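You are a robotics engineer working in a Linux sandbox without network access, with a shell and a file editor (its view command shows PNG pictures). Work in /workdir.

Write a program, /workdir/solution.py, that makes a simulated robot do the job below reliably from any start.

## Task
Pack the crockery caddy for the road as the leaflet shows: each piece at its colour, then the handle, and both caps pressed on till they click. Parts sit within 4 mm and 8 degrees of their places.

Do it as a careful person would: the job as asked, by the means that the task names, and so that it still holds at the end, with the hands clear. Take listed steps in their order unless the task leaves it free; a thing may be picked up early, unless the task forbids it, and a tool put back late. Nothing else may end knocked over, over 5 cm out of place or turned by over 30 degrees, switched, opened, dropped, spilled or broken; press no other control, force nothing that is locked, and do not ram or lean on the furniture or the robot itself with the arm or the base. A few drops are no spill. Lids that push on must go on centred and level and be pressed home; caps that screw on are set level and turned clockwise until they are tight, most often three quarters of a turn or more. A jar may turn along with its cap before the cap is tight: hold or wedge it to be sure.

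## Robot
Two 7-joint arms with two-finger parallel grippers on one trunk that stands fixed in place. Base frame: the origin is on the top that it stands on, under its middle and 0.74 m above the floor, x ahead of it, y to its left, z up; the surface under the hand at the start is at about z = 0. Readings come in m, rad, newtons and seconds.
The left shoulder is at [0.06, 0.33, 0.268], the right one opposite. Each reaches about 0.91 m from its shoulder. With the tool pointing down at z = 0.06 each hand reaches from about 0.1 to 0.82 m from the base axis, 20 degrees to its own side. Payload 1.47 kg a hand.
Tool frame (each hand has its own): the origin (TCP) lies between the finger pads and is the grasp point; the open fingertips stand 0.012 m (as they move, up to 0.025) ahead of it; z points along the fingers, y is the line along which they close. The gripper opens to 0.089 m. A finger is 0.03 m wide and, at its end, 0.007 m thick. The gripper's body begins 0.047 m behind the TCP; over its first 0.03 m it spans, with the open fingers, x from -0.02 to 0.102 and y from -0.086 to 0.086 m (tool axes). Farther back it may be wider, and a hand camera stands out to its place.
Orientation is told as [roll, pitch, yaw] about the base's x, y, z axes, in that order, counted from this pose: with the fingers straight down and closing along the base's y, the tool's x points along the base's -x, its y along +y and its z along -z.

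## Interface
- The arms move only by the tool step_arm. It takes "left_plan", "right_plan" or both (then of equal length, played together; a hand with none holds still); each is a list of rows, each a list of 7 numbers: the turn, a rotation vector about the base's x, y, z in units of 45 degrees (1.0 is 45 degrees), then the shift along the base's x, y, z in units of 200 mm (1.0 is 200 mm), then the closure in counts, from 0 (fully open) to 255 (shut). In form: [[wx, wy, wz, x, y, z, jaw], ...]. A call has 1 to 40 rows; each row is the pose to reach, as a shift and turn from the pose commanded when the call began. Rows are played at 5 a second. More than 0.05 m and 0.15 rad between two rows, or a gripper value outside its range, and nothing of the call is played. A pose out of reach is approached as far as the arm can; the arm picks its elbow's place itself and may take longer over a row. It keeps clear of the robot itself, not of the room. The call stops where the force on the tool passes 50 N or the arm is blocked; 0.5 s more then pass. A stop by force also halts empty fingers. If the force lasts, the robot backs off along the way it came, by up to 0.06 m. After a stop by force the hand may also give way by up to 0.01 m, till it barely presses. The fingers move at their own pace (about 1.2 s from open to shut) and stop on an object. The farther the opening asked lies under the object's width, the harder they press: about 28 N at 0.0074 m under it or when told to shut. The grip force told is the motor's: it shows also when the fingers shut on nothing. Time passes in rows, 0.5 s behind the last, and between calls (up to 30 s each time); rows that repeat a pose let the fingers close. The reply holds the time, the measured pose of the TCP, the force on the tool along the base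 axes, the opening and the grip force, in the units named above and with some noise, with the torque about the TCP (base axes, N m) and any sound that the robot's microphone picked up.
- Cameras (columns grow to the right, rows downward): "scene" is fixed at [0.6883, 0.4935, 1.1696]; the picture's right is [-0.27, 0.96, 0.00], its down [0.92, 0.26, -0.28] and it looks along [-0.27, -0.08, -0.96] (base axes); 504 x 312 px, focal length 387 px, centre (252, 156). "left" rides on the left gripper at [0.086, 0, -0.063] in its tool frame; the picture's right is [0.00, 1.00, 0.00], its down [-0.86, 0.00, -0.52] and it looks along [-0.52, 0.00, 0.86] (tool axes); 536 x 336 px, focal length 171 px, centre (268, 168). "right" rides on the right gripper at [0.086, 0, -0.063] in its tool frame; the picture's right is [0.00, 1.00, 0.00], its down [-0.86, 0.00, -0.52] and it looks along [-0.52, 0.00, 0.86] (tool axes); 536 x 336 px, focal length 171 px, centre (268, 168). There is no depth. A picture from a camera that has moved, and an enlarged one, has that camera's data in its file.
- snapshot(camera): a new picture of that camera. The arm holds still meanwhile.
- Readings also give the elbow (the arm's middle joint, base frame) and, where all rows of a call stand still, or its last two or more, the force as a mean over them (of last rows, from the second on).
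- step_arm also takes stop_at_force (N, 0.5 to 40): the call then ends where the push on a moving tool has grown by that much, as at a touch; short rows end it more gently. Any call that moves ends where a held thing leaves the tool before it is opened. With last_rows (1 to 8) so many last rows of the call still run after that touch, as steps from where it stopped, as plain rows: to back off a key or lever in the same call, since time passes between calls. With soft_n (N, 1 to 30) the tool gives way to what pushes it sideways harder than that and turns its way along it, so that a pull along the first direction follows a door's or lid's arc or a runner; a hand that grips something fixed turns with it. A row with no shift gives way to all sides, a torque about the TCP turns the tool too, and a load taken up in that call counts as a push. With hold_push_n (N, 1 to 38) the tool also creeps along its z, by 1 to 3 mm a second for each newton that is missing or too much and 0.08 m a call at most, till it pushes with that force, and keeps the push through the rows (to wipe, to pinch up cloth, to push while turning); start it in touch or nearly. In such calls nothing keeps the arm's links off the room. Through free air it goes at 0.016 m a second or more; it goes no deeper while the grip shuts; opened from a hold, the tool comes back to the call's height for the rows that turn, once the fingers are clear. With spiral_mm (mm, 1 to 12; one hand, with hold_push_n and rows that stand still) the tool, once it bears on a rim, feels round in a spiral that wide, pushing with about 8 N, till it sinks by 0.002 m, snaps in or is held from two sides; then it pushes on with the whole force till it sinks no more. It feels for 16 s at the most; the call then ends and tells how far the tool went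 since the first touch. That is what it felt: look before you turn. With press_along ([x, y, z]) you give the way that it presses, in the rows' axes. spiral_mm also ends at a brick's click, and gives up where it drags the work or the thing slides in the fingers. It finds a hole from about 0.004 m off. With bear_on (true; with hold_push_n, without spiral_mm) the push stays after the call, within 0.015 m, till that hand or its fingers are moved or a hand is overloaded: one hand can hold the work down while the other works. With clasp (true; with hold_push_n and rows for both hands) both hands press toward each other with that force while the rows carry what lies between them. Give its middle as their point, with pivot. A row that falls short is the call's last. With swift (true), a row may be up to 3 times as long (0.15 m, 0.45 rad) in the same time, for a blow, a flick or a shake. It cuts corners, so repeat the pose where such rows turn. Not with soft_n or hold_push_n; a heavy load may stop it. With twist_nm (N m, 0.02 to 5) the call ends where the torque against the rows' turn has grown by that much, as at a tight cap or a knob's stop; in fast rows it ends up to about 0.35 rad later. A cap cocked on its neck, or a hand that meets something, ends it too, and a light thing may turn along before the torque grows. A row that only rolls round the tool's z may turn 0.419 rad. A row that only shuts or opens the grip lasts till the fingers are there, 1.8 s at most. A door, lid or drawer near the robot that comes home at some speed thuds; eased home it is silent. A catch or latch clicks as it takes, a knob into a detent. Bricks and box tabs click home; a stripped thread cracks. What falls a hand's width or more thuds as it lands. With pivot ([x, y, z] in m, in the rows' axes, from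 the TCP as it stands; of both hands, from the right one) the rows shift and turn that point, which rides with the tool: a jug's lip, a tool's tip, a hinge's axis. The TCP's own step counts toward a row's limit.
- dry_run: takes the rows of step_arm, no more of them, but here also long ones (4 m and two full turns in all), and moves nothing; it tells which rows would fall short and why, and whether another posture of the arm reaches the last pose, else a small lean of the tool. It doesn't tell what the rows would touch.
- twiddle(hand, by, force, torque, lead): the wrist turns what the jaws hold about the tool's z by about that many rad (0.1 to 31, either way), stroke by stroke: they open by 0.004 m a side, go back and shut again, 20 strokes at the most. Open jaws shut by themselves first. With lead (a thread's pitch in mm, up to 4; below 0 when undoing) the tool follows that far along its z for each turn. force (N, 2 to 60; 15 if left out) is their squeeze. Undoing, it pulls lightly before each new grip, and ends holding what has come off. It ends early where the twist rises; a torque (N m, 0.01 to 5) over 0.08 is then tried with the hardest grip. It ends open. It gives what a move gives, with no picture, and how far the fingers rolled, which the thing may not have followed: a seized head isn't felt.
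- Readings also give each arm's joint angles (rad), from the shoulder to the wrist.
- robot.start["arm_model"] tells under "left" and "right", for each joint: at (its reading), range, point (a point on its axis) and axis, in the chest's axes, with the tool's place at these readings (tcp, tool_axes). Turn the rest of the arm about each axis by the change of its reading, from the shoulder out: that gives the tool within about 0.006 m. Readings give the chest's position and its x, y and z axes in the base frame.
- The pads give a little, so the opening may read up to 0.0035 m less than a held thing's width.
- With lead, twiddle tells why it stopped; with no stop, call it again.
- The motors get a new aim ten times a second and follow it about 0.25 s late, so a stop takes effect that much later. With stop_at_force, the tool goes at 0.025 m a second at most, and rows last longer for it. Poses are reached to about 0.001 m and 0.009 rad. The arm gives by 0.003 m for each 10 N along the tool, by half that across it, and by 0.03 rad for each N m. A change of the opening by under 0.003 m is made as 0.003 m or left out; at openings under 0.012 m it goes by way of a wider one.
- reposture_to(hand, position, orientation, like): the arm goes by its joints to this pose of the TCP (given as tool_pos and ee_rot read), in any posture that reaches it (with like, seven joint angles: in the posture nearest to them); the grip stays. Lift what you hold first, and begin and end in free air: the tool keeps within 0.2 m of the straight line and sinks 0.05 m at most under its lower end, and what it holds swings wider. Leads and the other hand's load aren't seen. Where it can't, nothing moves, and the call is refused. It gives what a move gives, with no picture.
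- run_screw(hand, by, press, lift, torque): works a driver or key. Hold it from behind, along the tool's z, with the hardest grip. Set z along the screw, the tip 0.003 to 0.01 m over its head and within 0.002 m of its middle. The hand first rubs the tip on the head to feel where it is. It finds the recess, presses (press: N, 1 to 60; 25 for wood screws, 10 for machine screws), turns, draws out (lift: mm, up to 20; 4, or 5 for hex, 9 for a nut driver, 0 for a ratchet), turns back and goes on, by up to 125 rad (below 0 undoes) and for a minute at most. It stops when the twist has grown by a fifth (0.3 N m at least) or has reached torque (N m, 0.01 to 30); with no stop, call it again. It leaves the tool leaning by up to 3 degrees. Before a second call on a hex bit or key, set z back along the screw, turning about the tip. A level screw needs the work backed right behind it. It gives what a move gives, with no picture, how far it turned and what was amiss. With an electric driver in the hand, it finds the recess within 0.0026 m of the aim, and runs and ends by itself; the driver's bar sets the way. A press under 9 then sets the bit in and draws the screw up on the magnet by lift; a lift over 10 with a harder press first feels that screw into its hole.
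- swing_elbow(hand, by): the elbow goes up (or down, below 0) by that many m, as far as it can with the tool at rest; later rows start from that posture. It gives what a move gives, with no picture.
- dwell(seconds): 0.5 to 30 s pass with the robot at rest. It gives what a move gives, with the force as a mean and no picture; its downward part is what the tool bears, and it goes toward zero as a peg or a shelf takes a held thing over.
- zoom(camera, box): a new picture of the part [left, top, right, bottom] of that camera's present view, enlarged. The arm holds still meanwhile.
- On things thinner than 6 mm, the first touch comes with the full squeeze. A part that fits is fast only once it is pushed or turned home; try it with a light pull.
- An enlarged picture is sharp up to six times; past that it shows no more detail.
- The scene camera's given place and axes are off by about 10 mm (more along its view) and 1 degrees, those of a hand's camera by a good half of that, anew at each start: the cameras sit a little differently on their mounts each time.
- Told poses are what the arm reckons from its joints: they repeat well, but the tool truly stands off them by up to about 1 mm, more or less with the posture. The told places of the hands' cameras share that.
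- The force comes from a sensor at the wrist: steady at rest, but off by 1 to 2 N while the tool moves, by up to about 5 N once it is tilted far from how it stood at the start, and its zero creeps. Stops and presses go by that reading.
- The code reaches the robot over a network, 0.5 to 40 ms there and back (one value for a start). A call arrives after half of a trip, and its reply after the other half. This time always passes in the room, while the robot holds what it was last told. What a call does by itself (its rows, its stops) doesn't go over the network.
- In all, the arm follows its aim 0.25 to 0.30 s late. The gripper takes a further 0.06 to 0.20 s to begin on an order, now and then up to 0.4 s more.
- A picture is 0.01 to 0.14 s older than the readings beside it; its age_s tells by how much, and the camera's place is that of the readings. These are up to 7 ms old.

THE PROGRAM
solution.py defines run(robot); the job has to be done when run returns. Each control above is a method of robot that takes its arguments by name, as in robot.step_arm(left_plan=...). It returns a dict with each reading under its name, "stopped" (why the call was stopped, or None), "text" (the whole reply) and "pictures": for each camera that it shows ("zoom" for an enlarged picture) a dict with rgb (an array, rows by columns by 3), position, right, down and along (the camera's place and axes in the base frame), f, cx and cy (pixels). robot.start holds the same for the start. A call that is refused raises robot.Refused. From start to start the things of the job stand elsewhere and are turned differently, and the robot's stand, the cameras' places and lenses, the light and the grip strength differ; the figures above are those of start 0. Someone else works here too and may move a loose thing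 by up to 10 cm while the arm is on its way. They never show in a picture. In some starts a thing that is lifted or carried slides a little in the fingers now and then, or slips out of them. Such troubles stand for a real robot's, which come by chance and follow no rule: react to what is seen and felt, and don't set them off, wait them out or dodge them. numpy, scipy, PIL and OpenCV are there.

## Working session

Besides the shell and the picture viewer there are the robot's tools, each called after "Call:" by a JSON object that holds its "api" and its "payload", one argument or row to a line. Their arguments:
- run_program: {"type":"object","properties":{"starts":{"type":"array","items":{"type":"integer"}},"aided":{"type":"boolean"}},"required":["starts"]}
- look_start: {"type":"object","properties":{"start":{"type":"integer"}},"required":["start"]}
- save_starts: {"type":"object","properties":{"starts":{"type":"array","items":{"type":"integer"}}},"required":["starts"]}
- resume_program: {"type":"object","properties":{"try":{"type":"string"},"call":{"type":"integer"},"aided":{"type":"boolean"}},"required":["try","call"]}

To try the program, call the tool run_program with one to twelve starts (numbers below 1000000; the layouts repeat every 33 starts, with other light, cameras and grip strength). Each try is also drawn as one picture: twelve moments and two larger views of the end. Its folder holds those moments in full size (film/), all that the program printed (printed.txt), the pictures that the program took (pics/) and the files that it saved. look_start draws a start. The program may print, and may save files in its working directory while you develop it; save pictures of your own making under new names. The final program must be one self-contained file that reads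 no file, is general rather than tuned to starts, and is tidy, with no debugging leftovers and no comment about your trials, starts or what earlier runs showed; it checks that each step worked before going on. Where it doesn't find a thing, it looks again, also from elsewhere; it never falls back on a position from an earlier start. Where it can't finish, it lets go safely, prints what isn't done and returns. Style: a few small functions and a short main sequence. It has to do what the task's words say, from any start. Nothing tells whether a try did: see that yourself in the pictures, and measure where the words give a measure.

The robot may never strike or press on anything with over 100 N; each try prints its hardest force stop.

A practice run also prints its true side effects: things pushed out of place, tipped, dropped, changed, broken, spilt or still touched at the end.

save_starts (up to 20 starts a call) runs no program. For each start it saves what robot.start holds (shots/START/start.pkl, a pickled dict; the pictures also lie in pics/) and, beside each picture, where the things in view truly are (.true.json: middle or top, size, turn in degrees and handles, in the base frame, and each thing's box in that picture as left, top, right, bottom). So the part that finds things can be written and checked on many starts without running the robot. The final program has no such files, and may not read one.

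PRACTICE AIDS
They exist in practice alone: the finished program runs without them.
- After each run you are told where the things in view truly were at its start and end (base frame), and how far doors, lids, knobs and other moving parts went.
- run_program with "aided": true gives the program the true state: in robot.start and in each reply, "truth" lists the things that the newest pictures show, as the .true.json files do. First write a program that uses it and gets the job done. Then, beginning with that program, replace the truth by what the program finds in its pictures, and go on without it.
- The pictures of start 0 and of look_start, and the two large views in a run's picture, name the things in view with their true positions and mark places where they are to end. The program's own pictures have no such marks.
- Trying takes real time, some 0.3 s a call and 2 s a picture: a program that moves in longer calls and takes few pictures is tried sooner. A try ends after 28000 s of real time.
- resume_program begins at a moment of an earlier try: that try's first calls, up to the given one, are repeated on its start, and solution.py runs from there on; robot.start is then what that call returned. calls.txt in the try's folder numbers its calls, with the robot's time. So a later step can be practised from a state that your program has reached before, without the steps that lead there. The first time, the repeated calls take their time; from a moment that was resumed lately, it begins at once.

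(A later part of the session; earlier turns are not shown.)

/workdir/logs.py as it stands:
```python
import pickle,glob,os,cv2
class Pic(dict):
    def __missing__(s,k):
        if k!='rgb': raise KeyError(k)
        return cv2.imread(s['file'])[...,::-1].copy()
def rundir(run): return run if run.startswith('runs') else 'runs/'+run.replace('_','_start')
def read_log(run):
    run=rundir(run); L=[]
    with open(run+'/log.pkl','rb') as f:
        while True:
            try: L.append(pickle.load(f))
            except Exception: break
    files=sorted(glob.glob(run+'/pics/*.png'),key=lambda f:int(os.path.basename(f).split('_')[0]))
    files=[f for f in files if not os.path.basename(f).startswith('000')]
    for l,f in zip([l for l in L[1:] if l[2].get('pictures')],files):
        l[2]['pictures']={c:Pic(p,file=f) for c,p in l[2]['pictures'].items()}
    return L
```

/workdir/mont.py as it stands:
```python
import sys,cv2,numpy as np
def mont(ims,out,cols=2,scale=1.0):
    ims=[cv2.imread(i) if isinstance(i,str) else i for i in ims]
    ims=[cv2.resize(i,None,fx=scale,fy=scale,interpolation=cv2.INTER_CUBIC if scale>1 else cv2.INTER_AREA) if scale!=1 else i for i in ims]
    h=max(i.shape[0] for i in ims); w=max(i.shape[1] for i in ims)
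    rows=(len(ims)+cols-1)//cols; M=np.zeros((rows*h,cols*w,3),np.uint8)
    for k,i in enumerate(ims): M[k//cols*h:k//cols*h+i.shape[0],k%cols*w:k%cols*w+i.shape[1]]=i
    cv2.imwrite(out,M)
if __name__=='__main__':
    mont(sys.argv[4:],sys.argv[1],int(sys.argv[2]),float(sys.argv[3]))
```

```bash
cd /workdir; sed -n 320,630p src/f_cell.py
```

```text
        self.check_hold()
        return (self.arm.pose - home)[2, 3] < min(.6 * self.held.entry, .016)

    def lower(self, home):
        """Goes straight down till the held thing bears."""
        self.arm.move(frame(np.r_[(self.arm.pose - home)[:2, 3], -.002]) @ home, stride=.002, stop_at_force=4)
        note("  down", (self.arm.pose - home)[:3, 3] * 1000, self.arm.force)

    def sinks_in(self, home):
        """Lowers the held thing, letting a bevel lead it aside; tells whether it went into its place."""
        arm = self.arm
        arm.stay()
        free = arm.force
        self.lower(home)
        if self.is_in(home):
            return True
        for _ in range(10):
            push = arm.force - free
            arm.play([np.r_[1.5 * GIVE * push[:2], max(SINK * (push[2] - 5), -.001)]] * 3)
            note("  ease", (arm.pose - home)[:3, 3] * 1000, arm.force - free)
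            if self.is_in(home):
                self.lower(home)
                return self.is_in(home)
        arm.play([(0, 0, SINK * (arm.force - free)[2])] * 3)
        return False

    def feel_for_hole(self):
        """Taps lightly round where the held thing bears, until it meets nothing."""
        arm, up = self.arm, np.array([0, 0, .0015])
        arm.play([up] * 3)
        free, taps = arm.force[2], np.vstack(TAPS)
        for shift in np.diff(taps, axis=0, prepend=0):
            arm.play([shift] * 2 + [shift - 2 * up] * 3)
            note("  tap", shift * 1000, arm.pose[:3, 3] * 1000, arm.force)
            if arm.force[2] < free + 1.5:
                return
            arm.play([2 * up] * 2)

    def insert(self):
        """Lowers the held thing into its place, feeling for the way in where it has to."""
        arm, thing = self.arm, self.held
        for _ in range(TRIES):
            views = self.carry()
            if thing.seat[2, 3] < SHOULDER:
                self.aim(views)
            home = self.goal(thing) @ self.hold
            arm.move(lifted(home, (arm.pose - home)[2, 3]))
            if self.sinks_in(home):
                return
            self.feel_for_hole()
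            if self.sinks_in(home):
                return
        raise Trouble("it does not go into its place")

    def release(self, pose):
        """Lets go of the held thing, which stands at this pose."""
        self.held.pose, self.held = pose, None
        self.arm.grip(self.grip.loose)
        self.rise()

    def set_down(self, spot):
        self.carry(spot)
        home = lifted(spot @ self.hold, -.003)
        self.arm.move(lifted(home, (self.arm.pose - home)[2, 3]))
        if not self.sinks_in(home):
            raise Trouble("something is in the way of setting it down")
        self.release(spot)

    def press(self, cap):
        """Presses the cap down with the shut fingertips, harder and harder, till it clicks."""
        way = self.plan(replace(cap, grips=PRESSES), cap.pose, [cap])
        if not way:
            raise Trouble("there is no room to press it")
        note("press", way.cost, way.arm.side, np.degrees(np.arcsin((cap.pose @ way.hold)[2, 0])))
        arm = way.arm
        self.use(arm)
        arm.clicked = False
        arm.grip(0)
        self.travel(way.posture)
        arm.move(lifted(cap.pose @ way.hold, .008), stop_at_force=5)
        free = arm.force
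        for _ in range(20):
            push = arm.force - free
            if arm.clicked or arm.play([np.r_[GIVE * push[:2], -.0015]] * 3):
                break
            note("  push", (arm.pose - cap.pose @ way.hold)[:3, 3] * 1000, arm.force - free, arm.clicked)
        self.rise()
        if not arm.clicked:
            raise Trouble("it does not click")

    def pack(self, thing):
        self.take(thing)
        self.arm.clicked = False
        self.insert()
        self.release(self.goal(thing))
        if thing in self.caps and not self.arm.clicked:
            self.press(thing)
        thing.packed = True

    def cost_later(self, thing, pose):
        """What it will cost to pack the thing from this pose, once those before it are in the caddy."""
        before = self.parts[:self.parts.index(thing)]
        packed = [planes for part in before for planes in replace(part, pose=self.goal(part)).solids()]
        for gone, extra in [(before, 0), (self.parts, 20)]:     # other things may have to be moved as well
            way = plan_take(self.arms, replace(thing, pose=pose), self.goal(thing), self.blockers(thing, *gone) + packed, self.arm)
            if way:
                return way.cost + extra
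        return np.inf

    def cost_to_stand(self, thing, pose):
        """What it will cost to stand the thing up where it lies at this pose, and to pack it from there."""
        if np.isinf(crowding(self.blockers(thing), apply(pose[None], thing.shape.bulk), .01, 1)):
            return np.inf
        for upright in frame(apply(pose, thing.shape.middle)[0] * (1, 1, 0)) @ thing.shape.stances:
            way = self.plan(replace(thing, pose=pose), upright, [thing])
            if way and np.isfinite(self.cost_later(thing, upright)):
                return way.cost / 2
        return np.inf

    def best_spot(self, thing, attitudes, cost):
        """A free spot to which the thing can be brought in one of these attitudes, and from which it costs little."""
        least, best = np.inf, None
        for spot in free_spots(self.blockers(*[thing] * int(thing.has_fallen)), self.table, self.caddy.pose[:3, 3]):
            for pose in spot @ attitudes:
                if least > ROOMY and self.plan(thing, pose):
                    least, best = min((least, best), (cost(thing, pose), pose), key=lambda pair: pair[0])
        return best

    def spot_for(self, thing):
        """A free spot to stand the thing on, or else, if it has fallen, one to lay it on; or None."""
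        spot = None
        if thing not in self.plates and not thing.is_askew:
            spot = self.best_spot(thing, thing.shape.stances, self.cost_later)
        if spot is None and thing.has_fallen:
            spot = self.best_spot(thing, ROUND[::2] @ thing.shape.falls[0] @ spin("z", roll_of(thing.pose)), self.cost_to_stand)
        return spot

    def in_way(self, thing):
        """What has to go before the thing can be taken, the farthest first: loose things near it, or else packed ones too."""
        goal = thing.pose if thing.has_fallen else self.goal(thing)
        for packed in ([], [piece for piece in self.pieces if piece.packed and thing in self.pieces]):
            others = [other for other in self.loose() + packed if other is not thing]
            others.sort(key=lambda other: min(norm((other.middle - end)[:2]) for end in (thing.middle, goal[:3, 3])))
            for count in range(5):
                way = self.plan(thing, goal, others[:count])
                if way and way.cost < CRAMPED:
                    return others[:count][::-1]
        return []

    def set_aside(self, thing, spot):
        note("ASIDE", thing.name, spot[:2, 3], spot[:3, 2])
        fallen, thing.packed = thing.has_fallen, False
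        self.take(thing, spot)
        self.set_down(spot)
        if fallen:
            thing.pose = None
            self.survey()

    def let_go(self):
        """Sets down what the hand may still hold right where it is, and gets the hand clear."""
        arm = self.arm
        with suppress(Trouble):
            arm.stay()
            if self.is_holding():
                arm.move(lifted(arm.pose, -arm.pose[2, 3]), stop_at_force=4)
            self.held = None
            if arm.opening == 0 and arm.width > .001:
                arm.grip(min(round(arm.width + .01, 3), WIDEST))
            self.rise()

    def recover(self):
        """Puts back what the hand still holds, and looks at everything anew."""
        thing = self.held
        with suppress(Trouble):
            if self.is_holding():
                self.set_down(self.origin)
        if self.held:
            thing.pose = self.goal(thing)   # it may have fallen right into its place
        self.let_go()
        self.survey()
        if thing and thing.pose is not None and thing not in self.caps:
            thing.packed = norm(apply(thing.pose - self.goal(thing), thing.shape.middle)) < .006

    def sits_right(self, thing, views, step):
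        """Measures a packed thing against its place, closely if it is of this step; takes note of where it is if wrong."""
        shape, seat, blockers = thing.shape, self.caddy.pose @ thing.seat, self.blockers(thing)
        seen = fit(shape.outlines, self.goal(thing), views, blockers, IN_SLOT if thing in self.plates else IN_SEAT, COARSE[1:])
        before, score = (support(shape.outlines, pose, views, blockers) for pose in (seat, seen))
        off, lean = norm(apply(seen - seat, shape.middle)), abs(seen[2, 0])
        note("  seated", thing.name, apply(seen - seat, shape.middle)[0] * 1000, np.degrees(offset(seat, seen)[1]), before, score) if thing in self.plates or off > .002 else 0
        if thing in step and step is self.plates and thing.troubles < 2:
            near = off < .0032 and lean < .047
        else:
            near = off < (.004 if thing in step else .007) or score < before + .15
        turned = None if shape.doubts is None else twisted(shape, seat, views, blockers)
        if turned is not None:
            seen, near = turned, False
        if near and score > FOUND / 2:
            return True
        thing.pose = seen
        return False

    def inspect(self, step):
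        """Looks at the caddy from three sides after a step; unpacks what does not sit right and can still be taken."""
        views = self.tour(self.arms[1], CHECKS, self.caddy.points, *[thing.points for thing in step])
        self.is_there(self.caddy, views)
        for thing in self.parts:
            if thing.packed and not self.sits_right(thing, views, step):
                note("MISPLACED", thing.name)
                print(f"{thing.name}: it does not sit right")
                if thing not in self.caps and (thing in step or not self.handle.packed):
                    thing.packed, thing.troubles = False, thing.troubles + 1


def attempt(cell, action, thing, *arguments):
    """Does something with a thing; if that goes wrong, says so and gets ready to go on."""
    try:
        action(thing, *arguments)
    except Trouble as trouble:
        note("TROUBLE", thing.name, trouble)
        print(f"{thing.name}: {trouble}")
        thing.troubles += 1
        cell.recover()


def move_one(cell, things):
    """Sets aside the first of these things that can be moved; tells whether there is one."""
    for thing in things:
        spot = cell.spot_for(thing)
        if spot is not None:
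            attempt(cell, cell.set_aside, thing, spot)
            return True
    return False


def pack_one(cell, things):
    """Packs the first of these things that can be taken; tells whether there is one."""
    for thing in things:
        if thing.pose is not None and not thing.has_fallen and cell.plan(thing, cell.goal(thing)):
            attempt(cell, cell.pack, thing)
            return True
    return False


def make_room(cell, thing):
    """Sets aside what keeps the thing from being packed, or else the thing itself; tells whether anything could be moved."""
    moves = 0
    while moves < TRIES and thing.pose is not None and move_one(cell, cell.in_way(thing)[:1]):
        moves += 1
    return moves > 0 or thing.pose is not None and move_one(cell, [thing])


def clear_corners(cell):
    """Stands elsewhere the things that could not be reached once the caddy fills up."""
    for thing in cell.loose():
        if thing in cell.loose() and thing not in cell.plates and np.isinf(cell.cost_later(thing, thing.pose)):
            move_one(cell, [thing])


def pack_next(cell, left):
    """Stands up what has gone astray, or packs one of these things, or makes room for the first, or looks for it."""
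    if move_one(cell, [thing for thing in cell.strays() if thing.troubles <= PATIENCE]) or pack_one(cell, left):
        return
    if make_room(cell, left[0]):
        pack_one(cell, left[:1])
    else:
        note("TROUBLE", left[0].name, "not seen" if left[0].pose is None else "no room")
        print(f"{left[0].name}: it is not to be seen, or there is no room to take it")
        left[0].troubles += 1
        cell.survey()


def do_step(cell, step):
    """Packs the things of a step, and checks that they and those before them sit right."""
    due = cell.parts[:cell.parts.index(step[-1]) + 1]
    for _ in range(3 * len(step) + 2 * PATIENCE):
        left = [thing for thing in due if not thing.packed]
        if any(thing.troubles > PATIENCE for thing in left):
            break
        pack_next(cell, left)
        if all(thing.packed for thing in due):
            cell.inspect(step)
        if all(thing.packed for thing in due):
            return
    raise Trouble("a step could not be finished")


def run(robot):
    cell = Cell(robot)
    try:
        for arm in cell.arms:
            arm.move(lifted(arm.pose, max(0, .37 - arm.pose[2, 3])))
        cell.survey()
        if any(thing.pose is None for thing in cell.sought):
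            cell.survey()
        clear_corners(cell)
        for step in cell.steps:
            do_step(cell, step)
        cell.travel(cell.arm.parked)
    except Trouble as trouble:
        print(trouble)
        cell.let_go()
    print("not done:", ", ".join(thing.name for thing in cell.parts if not thing.packed) or "nothing")
```

```bash
cd /workdir; cat src/d_vision.py; cat src/dev.py
```

```text
# ---------------------------------------------------------------- seeing

TABLE_COLOUR = np.array([205, 175, 140.])
TINTS = dict(red=(1, -1, 0), yellow=(0, 1, -1), green=(-1, 1, 0), blue=(-1, 0, 1), wood=(1, 0, -1),
             white=(.4, .4, .4), black=(-.4, -.4, -.4))
TESTS = dict(red=lambda r, g, b: r > 1.6 * g,
             yellow=lambda r, g, b: (b < .52 * g) & (g > .66 * r) & (g < r),
             green=lambda r, g, b: (g > 1.2 * r) & (g > 1.2 * b),
             blue=lambda r, g, b: (b > 1.3 * r) & (b > 1.1 * g),
             wood=lambda r, g, b: (r > 1.3 * g) & (r < 1.7 * g) & (b < .7 * g),
             black=lambda r, g, b: r + g + b < 270,
             grey=lambda r, g, b: (b > .76 * r) & (b < 1.2 * r) & (r > 70),
             white=lambda r, g, b: b > 175,
             paper=lambda r, g, b: np.clip((b / (r + 1) - .65) / .1, 0, 1) * (g > 100),
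             table=lambda r, g, b: (r > 1.08 * g) & (g > 1.1 * b))
WORKSPACE = (-.1, -.55, .7, 1.1)    # where the table is looked for: least x and y, most x and y
CELL = .003
FOUND = .3      # the least support for a thing that is there
COARSE = (.012, .008, .005, .003, .002, .0015)  # how far from an outline its edge is sought, step by step
FINE = COARSE[2:]
LYING, FREE = (.03, .03, .001, .3, 1e-5, .5), (.03, .03, .03, .5, .5, .5)
TUMBLES = np.vstack([ROUND[::n] @ spin("y", tilt) for n, tilt in [(24, 0), (4, .7), (2, 1.57), (4, 2.4), (24, np.pi)]])


class View:
    """A picture from a hand's camera, with the fingers blanked out."""

    def __init__(self, picture, arm, wide):
        self.arm, self.tool, self.width, self.wide = arm, arm.pose, arm.width, wide
        self.told = frame(picture["position"], Rotation.from_matrix(
            np.transpose([picture["right"], picture["down"], picture["along"]])).as_rotvec())
        self.focal, self.centre = picture["f"], np.array([picture["cx"], picture["cy"]]) - .5
        self.raw = picture["rgb"]
        self.develop()

    def mask(self, colour):
        """Where the picture has this colour; NaN where it is blank."""
        return np.float32(TESTS[colour](*cv2.split(self.image)) + 0 * self.image[..., 0])

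    def develop(self):
        self.image = cv2.GaussianBlur(self.raw.astype(np.float32), (0, 0), .7) * self.arm.gain
        for far, near in hand_blocks(self.width)[:3]:
            self.blank(apply(self.tool, np.r_[far, near]), .001)

    def blank(self, points, margin):
        """Blanks out the convex body round these points."""
        pixels = np.vstack([self.project(points + shift)[0] for shift in box(*[(-margin, margin)] * 3)])
        cv2.fillConvexPoly(self.image, cv2.convexHull(pixels.astype(np.int32)), (np.nan,) * 3)

    @property
    def pose(self):
        return self.told @ self.arm.mount

    def corrected(self, change):
        """The same picture, as from a camera whose pose is changed by that much."""
        view = copy(self)
        view.told = change @ self.told
        return view

    def project(self, points):
        local = apply(inv(self.pose), points)
        return self.focal * local[:, :2] / np.maximum(local[:, 2:], .005) + self.centre, local[:, 2]

    @property
    def size(self):
        return np.array(self.raw.shape[1::-1])

    def shows(self, points, blockers=()):
        """The share of the points that are in sight."""
        pixels, depth = self.project(points)
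        inside = (depth > .02) & (pixels > 0).all(1) & (pixels < self.size - 1).all(1)
        clear = np.isfinite(self.image[pixels[inside, 1].astype(int), pixels[inside, 0].astype(int), 0])
        return (clear & ~hidden(blockers, self.pose[:3, 3], points[inside])).sum() / len(points)

    def box_round(self, points):
        """The part of the picture to enlarge so as to see these points."""
        pixels = np.clip(self.project(points)[0], 0, self.size)
        half = self.size / 2 * np.clip(((np.ptp(pixels, axis=0) + 24) / self.size).max(), .17, .9)
        middle = np.clip((pixels.min(0) + pixels.max(0)) / 2, half, self.size - half)
        return np.r_[middle - half, middle + half].tolist()

    def from_above(self, image, z, area):
        """The image as it falls on the level z: rows along x, columns along y, NaN where it doesn't."""
        lens = np.array([[self.focal, 0, self.centre[0]], [0, self.focal, self.centre[1]], [0, 0, 1]])
        level = np.array([[0, CELL, area[0]], [CELL, 0, area[1]], [0, 0, z], [0, 0, 1]])
        warp = lens @ inv(self.pose)[:3] @ level
        rows, columns = round((area[2] - area[0]) / CELL), round((area[3] - area[1]) / CELL)
        result = cv2.warpPerspective(image, warp, (columns, rows), flags=cv2.INTER_LINEAR | cv2.WARP_INVERSE_MAP,
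                                     borderValue=(np.nan,) * 3)
        result[warp[2, 0] * np.arange(columns) + warp[2, 1] * np.arange(rows)[:, None] + warp[2, 2] < .02] = np.nan
        return result

    def trace(self, points, colour, reach, blockers):
        """Seeks the edge of a convex feature along its outline.

        Gives a row for each spot in sight: the spot, the outline's normal there, how far along it
        the edge lies (NaN if there is none) and the size of a pixel."""
        pixels, depth = self.project(points)
        if depth.min() < .01 or (pixels.max(0) < 0).any() or (pixels.min(0) > self.size).any():
            return np.empty((0, 8))
        first = cv2.convexHull(pixels.astype(np.float32), returnPoints=False)[:, 0]
        second = np.roll(first, -1)
        sides = pixels[second] - pixels[first]
        lengths = norm(sides, axis=1) + 1e-9
        sides = sides / lengths[:, None]
        bends = norm(np.roll(sides, 1, 0) - sides, axis=1) + norm(np.roll(sides, -1, 0) - sides, axis=1)
        ends = np.r_[0, np.cumsum(lengths / lengths.sum() + .5 * bends / (bends.sum() + 1e-9) * np.minimum(1, lengths / .3))]
        count = int(np.clip(lengths.sum() / 5, 8, 80))
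        side, part = np.divmod(np.interp((np.arange(count) + .5) / count * ends[-1], ends, np.arange(len(ends))), 1)
        side = side.astype(int)
        spots = points[first[side]] + part[:, None] * (points[second[side]] - points[first[side]])
        normals = sides[side] @ [[0, -1], [1, 0]]
        pixels, depth = self.project(spots)

        span = np.maximum(reach * self.focal / depth, 2.5)
        across = np.linspace(-1, 1, 2 * int(min(40, span.max() * 1.5)) + 1)

        def sample(shift):
            at = (pixels[:, None] + (np.outer(span, across) + shift)[..., None] * normals[:, None]).astype(np.float32)
            return cv2.remap(self.image, at, None, cv2.INTER_LINEAR, borderValue=(np.nan,) * 3)

        inside = sample(-1)
        step = inside - sample(1)
        strength = step @ np.float32(TINTS[colour]) if colour in TINTS else .6 * norm(step, axis=2)
        left, middle, right = strength[:, :-2], strength[:, 1:-1], strength[:, 2:]
        peaks = np.where((middle >= left) & (middle > right) & (middle > 5), np.sqrt(abs(middle)), 0)
        for other in COLOURS:
            if colour in COLOURS and colour != other:
                peaks[TESTS[other](*cv2.split(inside[:, 1:-1]))] = 0
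        best = np.arange(count), np.argmax(peaks * (1 - .6 * across[1:-1] ** 2), 1)
        fraction = .5 * (left - right)[best] / np.minimum((left - 2 * middle + right)[best], -1e-6)
        found = np.where(peaks[best] > 0, span * (across[best[1] + 1] + fraction * (across[1] - across[0])), np.nan)

        pixel = depth / self.focal
        slant = ((pixels - self.centre) * normals).sum(1) / self.focal
        rows = np.c_[spots, np.c_[normals, -slant] @ self.pose[:3, :3].T, found * pixel, pixel]
        rows = rows[np.isfinite(strength[:, len(across) // 2])]
        return rows[~hidden(blockers, self.pose[:3, 3], rows[:, :3])]


def balance(arm, views):
    """Sets the camera's gains so that the table has its usual colour."""
    table = np.vstack([view.from_above(view.image, 0, (.1, -.2, .5, .8))[::4, ::4].reshape(-1, 3) for view in views])
    table = table[table.sum(1) > np.nanmedian(table.sum(1))]
    arm.gain = np.float32(arm.gain * TABLE_COLOUR / np.median(table, 0))
    for view in views:
        view.develop()


def agreement(views, masks, z, area):
    """For each cell of the area: the share of the views whose masks hold where they fall on the level z."""
    seen = np.array([view.from_above(mask, z, area) for view, mask in zip(views, masks)])
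    return np.nansum(seen, 0) / (np.isfinite(seen).sum(0) + np.float32(.5))


def table_extent(views):
    """The least x and y and the most x and y of the table, by where its colour begins and ends most sharply."""
    wide = [view for view in views if view.wide]
    share = agreement(wide, [view.mask("table") for view in wide], 0, WORKSPACE)
    along_x, along_y = (gaussian_filter(share.mean(axis), 2, order=1) for axis in (1, 0))
    rows, columns = np.array(share.shape) * 2 // 3
    cells = 0, along_y[:-columns].argmax(), rows + along_x[rows:].argmin(), columns + along_y[columns:].argmin()
    return np.multiply(cells, CELL) + np.tile(WORKSPACE[:2], 2)


def is_free(shape, pose, blockers):
    """Whether neither the table nor anything else is there. A thing that has fallen may lie in a hollow that the solids leave out."""
    return (apply(pose, shape.points)[:, 2].min() > -.01
            and all(gap(planes, apply(pose, shape.middle)) > (.003 if pose[2, 2] > .98 else -.006) for planes in blockers))


def candidates(shape, views, area, blockers, count=12):
    """The free poses at which the colours in the pictures speak most for the shape."""
    border = int(max(norm(points, axis=1).max() for points, _, _ in shape.marks) / CELL) + 2
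    wider = np.add(area, np.array([-1, -1, 1, 1]) * border * CELL)
    masks, layers = {}, {}

    def layer(colour, z):
        if colour not in masks:
            masks[colour] = [view.mask(colour) for view in views]
        if (colour, z) not in layers:
            layers[colour, z] = agreement(views, masks[colour], z, wider)
        return layers[colour, z]

    votes = []
    for attitude in shape.rests:
        vote = 0
        for points, colour, weight in shape.marks:
            for x, y, z in np.rint(apply(attitude, points) / CELL).astype(int):
                vote = vote + weight / len(points) * layer(colour, z * CELL)[border + x:x - border, border + y:y - border]
        votes.append(vote)
    which, vote = np.argmax(votes, 0), np.max(votes, 0)
    poses, apart = [], max(6, border // 8)
    while len(poses) < count and vote.max() > .1:
        i, j = np.unravel_index(vote.argmax(), vote.shape)
        pose = frame((area[0] + i * CELL, area[1] + j * CELL, 0)) @ shape.rests[which[i, j]]
        if is_free(shape, pose, blockers):
            poses.append(pose)
        vote[max(i - apart, 0):i + apart + 1, max(j - apart, 0):j + apart + 1] = 0
    return poses


def edges(outlines, pose, views, reach, blockers):
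    return np.vstack([view.trace(apply(pose, points), colour, reach, blockers)
                      for view in views for points, colour in outlines])


def fit(outlines, pose, views, blockers=(), slack=STANDING, reaches=COARSE, about=None, arm=None):
    """Moves the pose until the outlines lie on edges; with an arm, its camera's mount as well.

    The slack is told in the frame about, by default the pose's own without its lean."""
    slack = np.r_[slack, np.full(6 * bool(arm), .02)]
    total, pivot = np.zeros(len(slack)), inv(pose) @ (level(pose) if about is None else about)
    for reach in reaches:
        rates, misses = [], []
        for view in views:
            rows = edges(outlines, pose, [view], reach, blockers)
            rows = rows[np.isfinite(rows[:, 6])]
            spots, normals = rows[:, :3], rows[:, 3:6]
            frames = [(1, pose @ pivot)] + [(-1, view.pose)] * bool(arm)
            rates.append(np.hstack([sign * part @ at[:3, :3] for sign, at in frames
                                    for part in (normals, np.cross(spots - at[:3, 3], normals))]))
            misses.append(rows[:, 6:])
        rates, (miss, pixel) = np.vstack(rates), np.vstack(misses).T
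        noise, step = np.hypot(pixel, .0005), np.zeros(len(slack))
        for scale in (reach, reach / 2, reach / 4, reach / 6, reach / 6):
            weight = 1 / noise ** 2 / (1 + ((miss - rates @ step) / np.maximum(scale, pixel / 2)) ** 2)
            step = np.linalg.solve(rates.T * weight @ rates + np.diag(slack ** -2), rates.T @ (weight * miss) - total / slack ** 2)
        pose, total = pose @ pivot @ frame(step[:3], step[3:6]) @ inv(pivot), total + step
        if arm:
            arm.mount = arm.mount @ frame(step[6:9], step[9:])
    return pose


def matches(outlines, pose, views, blockers=(), tolerance=.001):
    """For each spot of the outlines that is in sight: how well it lies on an edge, from 0 to 1."""
    miss, pixel = edges(outlines, pose, views, 3 * tolerance, blockers)[:, 6:].T
    return np.nan_to_num(np.exp(-(miss / np.hypot(.7 * pixel, tolerance)) ** 2))


def support(*arguments):
    each = matches(*arguments)
    return each.sum() / (len(each) + 10)


def is_missing(shape, pose, views, blockers):
    """Whether the pictures have a clear view of the pose, and yet do not show the shape there."""
    return (support(shape.outlines, pose, views, blockers, .002) < FOUND / 2
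            and len(edges(shape.outlines, pose, views, .002, blockers)) >= 12
            and any(view.wide and view.shows(apply(pose, shape.points), blockers) > .2 for view in views))


def best_fit(shape, outlines, starts, views, blockers, slack):
    """Of the free poses that fits lead to from these starts, the one that the pictures speak for most, and its support."""
    reaches = (.03, .02) * bool(norm(shape.middle) > .15) + COARSE
    poses = [fit(outlines, pose, views, blockers, slack, reaches) for pose in starts]
    best = max((pose for pose in poses if is_free(shape, pose, blockers)), default=None,
               key=lambda pose: (matches(outlines, pose, views, blockers) - FOUND).sum())
    return best, 0 if best is None else support(outlines, best, views, blockers)


def best_turn(shape, pose, views, blockers):
    """The pose, turned about its axis so that all of the shape's outlines fit, not only the first."""
    pose = max(pose @ shape.doubts, key=lambda pose: support(shape.outlines[1:], pose, views, blockers, .0015))
    twins = pose @ shape.doubts[::len(shape.doubts) // 2]
    return max((fit(shape.outlines, twin, views, blockers, shape.slack, FINE) for twin in twins),
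               key=lambda pose: support(shape.outlines[1:], pose, views, blockers))


def twisted(shape, seat, views, blockers):
    """The pose of a thing that the pictures clearly show turned in its seat, or None."""
    straight = fit(shape.outlines, seat, views, blockers, (.004, .004, .002, 1e-5, 1e-5, 1e-5), COARSE[1:])
    turned = best_turn(shape, straight, views, blockers)
    before, after = (support(shape.outlines[1:], pose, views, blockers) for pose in (straight, turned))
    return turned if after > before + .08 and abs(turned[:3, 0] @ seat[:3, 1]) > .12 else None


def search(shape, views, blockers, area):
    """The pose within the area at which the pictures show the shape best, and how well they do."""
    wide = [view for view in views if view.wide]
    plain = shape.outlines if shape.doubts is None else shape.outlines[:1]
    pose, score = best_fit(shape, plain, candidates(shape, wide, area, blockers), wide, blockers, shape.slack)
    if pose is None or shape.doubts is None:
        return pose, score
    pose = best_turn(shape, pose, views, blockers)
    return pose, support(shape.outlines, pose, wide, blockers)


def settled(shape, pose):
    """The pose of a fallen thing: rolled a little so that fingers can close on it level, and flat on the table if it nearly is."""
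    roll, points = round(roll_of(pose) / ALL_SIDES[1]) * ALL_SIDES[1], shape.outlines[0][0]
    pose = pose @ spin("z", roll - roll_of(pose))
    flat = spin("z", np.arctan2(pose[1, 2], pose[0, 2])) @ shape.falls[0] @ spin("z", roll)
    flat[:2, 3] = pose[:2, 3]
    return flat if abs(apply(flat - pose, points)).max() < .003 else lifted(pose, max(0, -apply(pose, points)[:, 2].min()))


def either_way(shape, pose, turn):
    """The pose and its twin with the ends changed by this turn, each also shifted lengthwise and rolled."""
    middle = frame((0, 0, shape.outlines[0][0][:, 2].max() / 2))
    about = frame((pose @ middle)[:3, 3])
    others = frame(box([0], [0], (-.012, 0, .012))) if shape.doubts is None else shape.doubts[::3]
    return np.vstack([pose @ others, about @ frame(turn=np.pi * turn) @ inv(about) @ pose @ others])


def end_for_end(shape, pose, views, blockers):
    """The pose with the ends changed, if close pictures speak for that; or None."""
    middle = frame(shape.middle[0])
    twins = frame(box(*[(-.006, 0, .006)] * 2, [0])) @ pose @ middle @ spin("y", np.pi) @ inv(middle)
    twin, score = best_fit(shape, shape.outlines, twins, views, blockers, shape.slack)
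    return twin if score > support(shape.outlines, pose, views, blockers) + .05 else None


def search_fallen(shape, views, blockers, area):
    """Poses, each with its support, for a thing that has fallen: on its side on the table, then anyhow on something else."""
    wide, core = [view for view in views if view.wide], shape.marks[0][0].mean(0, keepdims=True)
    rests = np.vstack([lifted(shape.falls, height) for height in (0, .015, .03, .05, .09)])
    spots = [apply(pose, core)[0] for pose in candidates(replace(shape, rests=rests), wide, area, blockers, 6)]
    lying = [frame((spot - apply(fall, core)[0]) * (1, 1, 0)) @ fall for spot in spots for fall in shape.falls]
    anyhow = [frame(spot) @ tumble @ frame(-core[0]) for spot in spots for tumble in TUMBLES]
    for starts, slack in [(lying, LYING), (anyhow, FREE)]:
        pose, _ = best_fit(shape, shape.outlines if shape.doubts is None else shape.outlines[:1], starts, wide, blockers, slack)
        if pose is not None:
            twins = either_way(shape, pose, pose[:3, 1] if slack is FREE else np.eye(3)[2])
            pose, _ = best_fit(shape, shape.outlines, twins, wide, blockers, slack)
        if pose is not None:
            pose = settled(shape, fit(shape.outlines, pose, views, blockers, slack, FINE))
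            yield pose, support(shape.outlines, pose, wide, blockers)


# ================================================================ practice logging
import pickle as _pickle, time as _time, traceback as _tb, resource as _res
_N = [0, _time.time()]
def _log(name, k, r):
    r = dict(r)
    if r.get('pictures'): r['pictures'] = {c: {a: b for a, b in p.items() if a != 'rgb'} for c, p in r['pictures'].items()}
    with open('log.pkl', 'ab') as f: _pickle.dump((name, k, r, _time.time()), f)
    _N[0] += 1
def note(*a):
    def f(x):
        if isinstance(x, np.ndarray): return '[' + ' '.join('%.1f' % v if abs(x).max() > .99 else '%.3f' % v for v in x.ravel()) + ']'
        return '%.3f' % x if isinstance(x, (float, np.floating)) else str(x)
    with open('notes.txt', 'a') as o: o.write('%4d ' % (_N[0] - 1) + ' '.join(map(f, a)) + '\n')
class _Spy:
    def __init__(s, robot):
        s._r = robot; s.start = robot.start; s.Refused = robot.Refused
        _log('start', {}, robot.start)
    def __getattr__(s, name):
        f = getattr(s._r, name)
        def call(**k):
            try:
                r = f(**k)
            except s._r.Refused as e:
                _log(name, k, {'refused': str(e)}); print('REFUSED', _N[0] - 1, name, str(e)[:200]); raise
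            _log(name, k, r)
            if 'leant' in r['text']: print('LEANT', _N[0] - 1)
            return r
        return call
_run = run
def run(robot):
    try:
        _run(_Spy(robot))
    except Exception:
        print(_tb.format_exc()[-330:])
    finally:
        print('real s', round(_time.time() - _N[1]), 'cpu s', round(_time.process_time()), 'MB', _res.getrusage(_res.RUSAGE_SELF).ru_maxrss // 1024)
```

```bash
cd /workdir; cat ed.py; grep -n -i -B6 -A14 "green plate" runs/027_start32/notes.txt | sed -n 1,140p; ls runs/027_start32 | head -20
```

```text
def sub(f,a,b,n=1):
    f='/workdir/src/'+[x for x in __import__('os').listdir('/workdir/src') if x.startswith(f+'_')][0] if len(f)==1 else f
    s=open(f).read(); assert s.count(a)>=1,(f,a); assert n==0 or s.count(a)==n,(f,a,s.count(a)); open(f,'w').write(s.replace(a,b))
def between(f,a,b,new):
    f='/workdir/src/'+[x for x in __import__('os').listdir('/workdir/src') if x.startswith(f+'_')][0]
    s=open(f).read(); i=s.index(a); j=s.index(b,i+1) if b else len(s); open(f,'w').write(s[:i]+new+s[j:])
1-  86   there red plate [-0.449 0.183 -0.103] 0.557
2-  86   there yellow plate [-0.399 0.373 -0.151] 0.560
3:  86   there green plate [-0.216 0.391 -0.360] 0.523
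4-  86   there blue plate [-0.774 0.206 -0.173] 0.594
5-  86 red plate 2.399 left tilt -19.480
6-  95   there red plate [0.3 -1.3 0.0] 0.858
7-  98   width 3.300 3.000 [0.000 -0.100 0.300]
8- 100   bias [-1.3 -0.6 -0.1] [0.064 -0.302 -0.002] 0.729
9- 110   caddy [-0.604 -0.461 0.181] 0.771
10- 113   down [0.228 0.464 -0.989] [-0.400 -0.200 0.800]
11- 116 yellow plate 1.875 left tilt -19.480
12- 126   there yellow plate [0.4 -1.8 -0.0] 0.782
13- 129   width 3.300 3.000 [0.100 0.500 0.100]
14- 131   bias [-1.2 -0.3 -0.1] [0.017 -0.079 -0.001] 0.710
15- 141   caddy [0.302 0.065 0.312] 0.764
16- 144   down [0.839 -0.547 -0.159] [-0.100 -0.100 0.800]
17: 147 green plate 1.421 left tilt -19.478
18: 157   there green plate [0.2 -1.1 -0.1] 0.709
19- 160   width 3.300 3.000 [-0.200 0.300 0.500]
20- 162   bias [-1.3 -0.7 -0.1] [0.081 -0.391 -0.006] 0.711
21: 164 TROUBLE green plate it slipped out of the fingers
22- 247   there leaflet [-1.5 -0.3 0.0] 0.606
23- 247   there spoon stand [-0.134 0.098 -0.000] 0.740
24: 247   there green plate [4.2 0.6 -0.6] 0.052
25- 247   there blue plate [-0.028 -0.326 -0.169] 0.631
26- 247   there red cup [-1.2 0.6 0.0] 0.496
27- 247   there blue cup [-0.602 0.449 -0.001] 0.650
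28- 247   there yellow cup [-0.287 0.180 0.000] 0.588
29- 247   there green cup [0.096 0.440 -0.002] 0.540
30- 247   there red egg cup [-0.526 0.778 0.001] 0.578
31- 247   there yellow egg cup [-0.201 0.314 0.000] 0.500
32- 247   there green egg cup [-0.034 -0.115 -0.001] 0.676
33- 247   there blue egg cup [-0.124 -0.146 -0.000] 0.646
34- 247   there red spoon [-0.2 0.6 -1.7] 0.507
35- 247   there yellow spoon [-0.137 -0.099 -0.259] 0.620
36- 247   there green spoon [0.097 0.069 0.043] 0.637
37- 247   there blue spoon [-0.236 -0.074 -0.162] 0.680
38- 247   there salt pot [-0.645 0.368 0.000] 0.619
39- 247   there handle [-0.142 -0.080 -0.002] 0.512
40- 247   there right cap [-0.134 0.117 0.000] 0.635
41- 247   there left cap [-0.408 0.322 -0.000] 0.628
42: 247   search green plate [0.201 0.072 0.089] 0.645
43- 247   there red plate [-0.5 1.5 -1.9] 0.690
44- 247   there yellow plate [1.6 -0.4 -0.2] 0.707
45: 247   there green plate [-1.8 -0.1 -1.2] 0.648
46- 247   there blue plate [-0.018 0.016 -0.113] 0.655
47: 247 green plate 1.330 left tilt -19.458
48: 256   there green plate [0.2 -1.0 0.0] 0.731
49- 259   width 3.300 3.000 [0.000 0.500 0.200]
50- 261   bias [-1.4 -0.8 0.1] [0.107 -0.516 -0.011] 0.720
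51- 271   caddy [-0.147 0.059 0.121] 0.767
52- 274   down [0.387 0.529 0.565] [-0.200 -0.200 0.600]
53- 277 blue plate 3.286 left tilt -19.479
54- 287   there blue plate [0.2 -1.0 0.1] 0.824
55- 290   width 3.300 3.000 [-0.200 0.200 0.500]
56- 292   bias [-1.0 -0.8 -0.2] [0.127 -0.584 -0.005] 0.683
57- 302   caddy [0.011 -0.089 0.113] 0.795
58- 305   down [0.2 1.0 1.8] [-0.100 -0.100 0.900]
59- 332   there caddy [0.443 0.390 -0.000] 0.766
60- 332   seated red plate [-1.4 -0.0 -0.5] [-0.423 -0.001 -0.323] 0.672 0.892
61- 332   seated yellow plate [0.8 -1.2 -0.2] [0.677 -0.007 -0.187] 0.356 0.821
62: 332   seated green plate [4.7 -0.6 -0.3] [-1.1 0.0 -0.1] 0.222 0.725
63: 332 MISPLACED green plate
64- 332   seated blue plate [-2.0 -1.9 -0.6] [0.037 -0.007 0.086] 0.347 0.879
65: 332 green plate 3.269 left tilt -26.928
66: 341   there green plate [-0.002 -0.450 -0.048] 0.806
67- 344   width 3.300 3.000 [0.000 0.300 0.600]
68- 346   bias [2.1 -0.2 -0.8] [0.002 -0.176 0.012] 0.712
69: 348 TROUBLE green plate it slipped out of the fingers
70- 431   there leaflet [1.0 0.6 0.0] 0.566
71- 431   there spoon stand [-0.099 -0.014 0.002] 0.810
72: 431   there green plate [-2.9 -2.6 0.3] 0.646
73- 431   there red cup [0.546 -0.324 0.001] 0.504
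74- 431   there blue cup [0.320 -0.192 -0.000] 0.654
75- 431   there yellow cup [0.081 -0.063 0.000] 0.621
76- 431   there green cup [-0.217 -0.087 -0.002] 0.650
77- 431   there red egg cup [-0.057 -0.318 0.000] 0.596
78- 431   there yellow egg cup [0.028 0.142 -0.000] 0.595
79- 431   there green egg cup [-0.185 -0.088 -0.001] 0.674
80- 431   there blue egg cup [0.113 -0.273 -0.001] 0.679
81- 431   there red spoon [0.305 -0.393 0.911] 0.576
82- 431   there yellow spoon [0.339 -0.149 0.049] 0.651
83- 431   there green spoon [0.053 -0.261 0.381] 0.653
84- 431   there blue spoon [0.131 -0.028 0.432] 0.669
85- 431   there salt pot [0.308 0.020 0.000] 0.633
86- 431   there handle [-0.218 0.018 -0.001] 0.522
87- 431   there right cap [-0.106 0.194 0.000] 0.679
88- 431   there left cap [-0.105 -0.014 0.000] 0.698
89- 431   there red plate [-0.169 -0.866 -0.722] 0.684
90- 431   there yellow plate [-0.030 0.827 -0.264] 0.684
91: 431   there green plate [-0.007 0.019 0.006] 0.647
92- 431   there blue plate [-1.0 -0.4 1.7] 0.681
93- 457   there caddy [0.111 0.052 -0.002] 0.773
94- 457   seated red plate [-1.8 -0.9 -0.8] [0.114 -0.006 -0.165] 0.381 0.813
95- 457   seated yellow plate [0.4 -1.0 -0.4] [0.885 -0.006 -0.376] 0.383 0.820
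96: 457   seated green plate [-4.1 -3.6 -0.6] [4.0 0.0 -0.2] 0.085 0.828
97: 457 MISPLACED green plate
98- 457   seated blue plate [-2.0 -2.1 -0.7] [-0.046 -0.009 0.190] 0.302 0.848
99: 457 green plate 4.327 left tilt -26.977
100: 466   there green plate [0.002 -0.334 -0.020] 0.789
101- 469   width 3.300 3.000 [-0.2 1.5 0.5]
102- 471   bias [-0.465 -0.406 -0.115] [0.003 -0.404 -0.008] 0.756
103- 480   caddy [-0.316 -0.453 0.033] 0.795
104- 483   down [0.300 -0.431 0.436] [-0.3 0.2 1.2]
105- 511   there caddy [0.248 0.396 -0.002] 0.772
106- 511   seated red plate [-1.7 -0.8 -0.9] [0.180 -0.008 -0.078] 0.376 0.868
107- 511   seated yellow plate [0.6 -1.0 -0.4] [0.941 -0.007 -0.221] 0.347 0.787
108: 511   seated green plate [-0.1 -1.4 -0.5] [0.016 -0.001 0.024] 0.541 0.755
109- 511   seated blue plate [-1.9 -2.0 -0.6] [0.127 -0.009 0.197] 0.320 0.874
110- 511 red cup 2.127 left tilt -29.221
111- 520   there red cup [0.278 -0.962 0.000] 0.902
112- 523   width 58.500 60.000 [-0.200 -0.400 0.800]
113- 525   bias [-0.4 -1.1 0.5] [-0.734 -0.812 0.000] 0.816
114- 525   low [35, 53, 67, 51, 45, 45, 51, 67, 74]
115- 541   hold [-0.412 -0.299 -0.008] 0.000 [0.396 0.504] [0.422 0.522] 
116- 541   hold [-2.4 -3.3 2.1] 3.596 [0.396 0.504] [0.487 0.649] 
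117- 541   caddy [0.723 0.368 -0.183] 0.764
118- 544   down [0.108 -0.206 0.204] [-0.200 -0.400 0.800]
119- 547 blue cup 3.399 left tilt -38.961
120- 559   there blue cup [0.913 0.057 -0.001] 0.801
121- 562   width 58.800 60.000 [-0.100 -0.500 0.900]
122- 564   bias [1.3 0.7 0.6] [0.616 -0.393 -0.003] 0.626
--
143- 639   hold [-0.8 -1.2 -0.5] 1.135 [0.498 0.567] [0.512 0.585] 
144- 639   caddy [-0.2 -1.3 -0.3] 0.881
145- 642   down [-0.010 -0.410 0.197] [0.000 -0.400 0.900]
146- 667   there caddy [0.1 1.3 -0.0] 0.763
147- 667   seated red plate [-1.4 -0.6 -0.8] [0.173 -0.009 -0.202] 0.381 0.678
148- 667   seated yellow plate [0.8 -1.8 -0.6] [0.391 -0.015 0.202] 0.306 0.683
149: 667   seated green plate [-0.1 -2.9 -1.3] [-0.478 -0.014 0.668] 0.452 0.732
150- 667   seated blue plate [-1.9 -2.1 -0.8] [0.157 -0.009 0.063] 0.228 0.753
151- 667 red egg cup 1.487 left tilt 0.000
152- 676   there red egg cup [-0.3 -1.7 -0.0] 0.885
153- 679   width 41.700 42.000 [-0.200 -0.200 0.800]
154- 681   bias [-1.3 -0.7 -1.4] [0.008 -0.666 0.001] 0.837
155- 681   low [34, 35, 58]
156- 691   hold [0.328 0.240 -0.351] 0.000 [0.590 0.748] [0.750 0.678] 
157- 691   hold [0.634 0.104 0.023] 0.224 [0.590 0.748] [0.759 0.712] 
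158- 691   caddy [-0.133 0.094 -0.200] 0.801
159- 694   down [0.214 -0.043 0.005] [0.000 -0.200 0.800]
calls.txt
film
film.png
log.pkl
notes.txt
pics
printed.txt
solution.py
```

```bash
cd /workdir; grep -n -B12 -A14 "no room to set" runs/027_start202/notes.txt; cat pick.py; awk 'length>130{print FILENAME": "FNR": "length}' src/[a-f]_*.py | head -30
```

```text
172- 711   there yellow spoon [-0.876 -0.102 -0.670] 0.820
173- 714   width 7.500 7.000 [-1.2 -1.2 -0.4]
174- 716   bias [-0.724 -0.258 0.576] [0.020 -0.171 -0.000] 0.734
175- 716   low [35, 47, 52, 42, 93]
176- 728   hold [0.092 -0.213 -0.153] 0.000 [0.594 0.640] [0.650 0.659] 
177- 728   hold [0.471 -0.033 -0.374] 0.233 [0.594 0.640] [0.647 0.681] 
178- 728   caddy [0.101 0.136 0.623] 0.730
179- 731   down [-0.935 0.184 0.014] [-1.6 -1.2 0.4]
180- 734 green spoon 8.589 left tilt 9.740
181- 745   there green spoon [-0.232 -0.220 0.270] 0.650
182- 748   width 7.500 7.000 [-0.400 -0.300 -0.600]
183- 750   bias [-0.216 0.175 0.006] [-0.231 0.022 0.000] 0.679
184: 750 TROUBLE green spoon there is no room to set it down
185- 750   low [86, 86]
186- 759   hold [-0.099 0.043 0.444] 0.000 [0.679 0.716] [0.717 0.709] 
187- 759   hold [-0.189 0.075 0.478] 0.072 [0.679 0.716] [0.718 0.713] 
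188- 762   down [0.1 0.4 3.0] [-0.400 -0.500 0.100]
189- 850   there leaflet [-0.417 0.789 0.000] 0.570
190- 850   there spoon stand [-0.157 -0.032 0.002] 0.819
191- 850   there green spoon [0.384 0.143 0.740] 0.691
192- 850   there blue spoon [-0.268 -0.091 -0.570] 0.732
193- 850   there salt pot [-0.421 -0.170 -0.000] 0.612
194- 850   there handle [-0.232 -0.012 0.001] 0.501
195- 850   there right cap [-0.146 -0.034 0.000] 0.681
196- 850   there left cap [-0.057 0.071 0.000] 0.675
197- 850   there red plate [0.037 -0.304 -0.130] 0.721
198- 850   there yellow plate [0.342 -0.133 -0.398] 0.726
import pickle,sys,cv2
from logs import *
from mont import mont
ims=[];cache={}
for a in sys.argv[3:]:
    run,ids=a.split(':'); L=read_log(run)
    for i in map(int,ids.split(',')):
        I=list(L[i][2]['pictures'].values())[0]['rgb'][...,::-1].copy(); cv2.putText(I,f'{run}:{i}',(3,16),0,0.55,(0,255,255),1); ims.append(I)
mont(ims,'/workdir/v/a.png',int(sys.argv[1]),float(sys.argv[2]))
src/b_shapes.py: 95: 132
src/b_shapes.py: 233: 141
src/c_arm.py: 97: 132
src/d_vision.py: 168: 134
src/d_vision.py: 229: 131
src/d_vision.py: 291: 131
src/e_plan.py: 46: 134
src/f_cell.py: 99: 144
src/f_cell.py: 231: 205
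src/f_cell.py: 314: 140
src/f_cell.py: 424: 131
src/f_cell.py: 509: 175
```

```bash
cd /workdir; grep -n -E "^ *(49[0-9]|50[0-9]|51[01])\b" runs/027_start32/calls.txt | cut -c1-120; cat state.py; sed -n 1,80p lab.py
```

```text
490:490 525.3 s snapshot
491:491 525.3 s zoom
492:492 525.4 s zoom
493:493 525.4 s zoom
494:494 525.5 s zoom
495:495 525.5 s zoom
496:496 527.1 s reposture_to
497:497 528.6 s reposture_to
498:498 528.6 s snapshot
499:499 528.7 s zoom
500:500 528.7 s zoom
501:501 528.8 s zoom
502:502 528.8 s zoom
503:503 528.8 s zoom
504:504 530.6 s reposture_to
505:505 532.2 s reposture_to
506:506 532.2 s snapshot
507:507 532.3 s zoom
508:508 532.3 s zoom
509:509 532.4 s zoom
510:510 532.4 s zoom
511:511 532.5 s zoom
"""Replays a run with the source it was made with, and saves the things' poses at a call: state.py run upto"""
import sys,glob,pickle,os,types
from logs import *
run,upto=rundir(sys.argv[1]),int(sys.argv[2])
def note(*a): pass
exec(''.join(open(f).read() for f in sorted(glob.glob(f'/workdir/src_{run[5:8]}/[a-f]_*.py'))).replace('def run(robot):\n    cell = Cell(robot)','def run_(robot):\n    cell = Cell(robot); globals()["CELL_"] = cell'))
class Stop(Exception): pass
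class Replay:
    class Refused(Exception): pass
    def __init__(s): s.L=read_log(run); s.start=s.L[0][2]; s.i=0
    def __getattr__(s,name):
        def call(**k):
            s.i+=1
            if s.i>=len(s.L) or s.i>upto or s.L[s.i][0]!=name: raise Stop(s.i,name)
            if 'refused' in s.L[s.i][2]: raise s.Refused(s.L[s.i][2]['refused'])
            return s.L[s.i][2]
        return call
r=Replay()
try: run_(r)
except Stop as e: print('stopped',e)
c=CELL_
pickle.dump(dict(start=r.start,table=c.table,things={t.name:(t.pose,t.packed,t.troubles) for t in [c.caddy,c.rack]+c.sought},arms={a.side:(a.joints,a.pose,a.opening,a.gain,a.mount) for a in c.arms},busy=c.arm.side,held=c.held and c.held.name,hold=c.hold),open(f'v/state_{sys.argv[1]}_{upto}.pkl','wb'))
import pickle,types,json,time,glob,sys,os
import numpy as np
def note(*a): print(*[np.round(x,4) if isinstance(x,(np.ndarray,float)) else x for x in a])
exec(''.join(open(f).read() for f in sorted(glob.glob('/workdir/src/[a-f]_*.py'))))
from mont import mont
np.set_printoptions(precision=4,suppress=True,linewidth=200)
def truth(s):
    T={}
    for c in ('scene','left','right'):
        for t in json.load(open(f'/workdir/shots/{s}/pics/000_{c}.true.json'))['things']: T[t['name'].replace('picnic ','')]=t
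    return T
from logs import *
class Views(dict):
    def __init__(s,L,A): s.L,s.A=L,A
    def __missing__(s,i):
        l=s.L[i]; a=s.A[l[1]['camera']]; a.read(readings(s.L,i)); p=list(l[2]['pictures'].values())[0]
        v=View(p,a,l[0]=='snapshot'); v.id=i; v.rgb=p['rgb']; return v
def readings(L,i):
    while 'left_ee_rot' not in L[i][2]: i-=1
    return L[i][2]
def load(run):
    L=read_log(run); robot=types.SimpleNamespace(start=L[0][2])
    A={s:Arm(robot,s) for s in('left','right')}
    return L,A,Views(L,A)
def draw(v,items,raw=False):
    I=(v.rgb if raw else np.nan_to_num(v.image,nan=90).clip(0,255).astype(np.uint8))[...,::-1].copy()
    for outl,pose in items:
        for X,_ in outl:
            uv,d=v.project(apply(pose,X))
            if d.min()>.01: cv2.polylines(I,[np.clip(cv2.convexHull(uv.astype(np.float32))*16,-1e6,1e6).astype(np.int32)],True,(255,0,255),1,cv2.LINE_AA,4)
    cv2.putText(I,str(getattr(v,'id','')),(3,16),0,.55,(0,255,255))
    return I
def yaw(T): return np.degrees(np.arctan2(T[1,0],T[0,0]))
def restore(name,cls=None):
    S=pickle.load(open(f'/workdir/v/state_{name}.pkl','rb')); c=(cls or Cell)(types.SimpleNamespace(start=S['start'])); c.table=S['table']
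    c.by={t.name:t for t in [c.caddy,c.rack]+c.sought}
    for n,t in c.by.items(): t.pose,t.packed,t.troubles=S['things'][n]
    for a in c.arms:
        a.joints,a.pose,a.opening,a.gain,a.mount=S['arms'][a.side]
        if a.side==S['busy']: c.arm=a
    return c
```

```bash
cd /workdir; OMP_NUM_THREADS=1 python pick.py 2 1.4 027_32:491,499,507,510 027_31:$(grep -n "" runs/027_start31/notes.txt | grep "seated red plate" | head -1 | awk '{print $2-4}')
```

```text
(no output)
```

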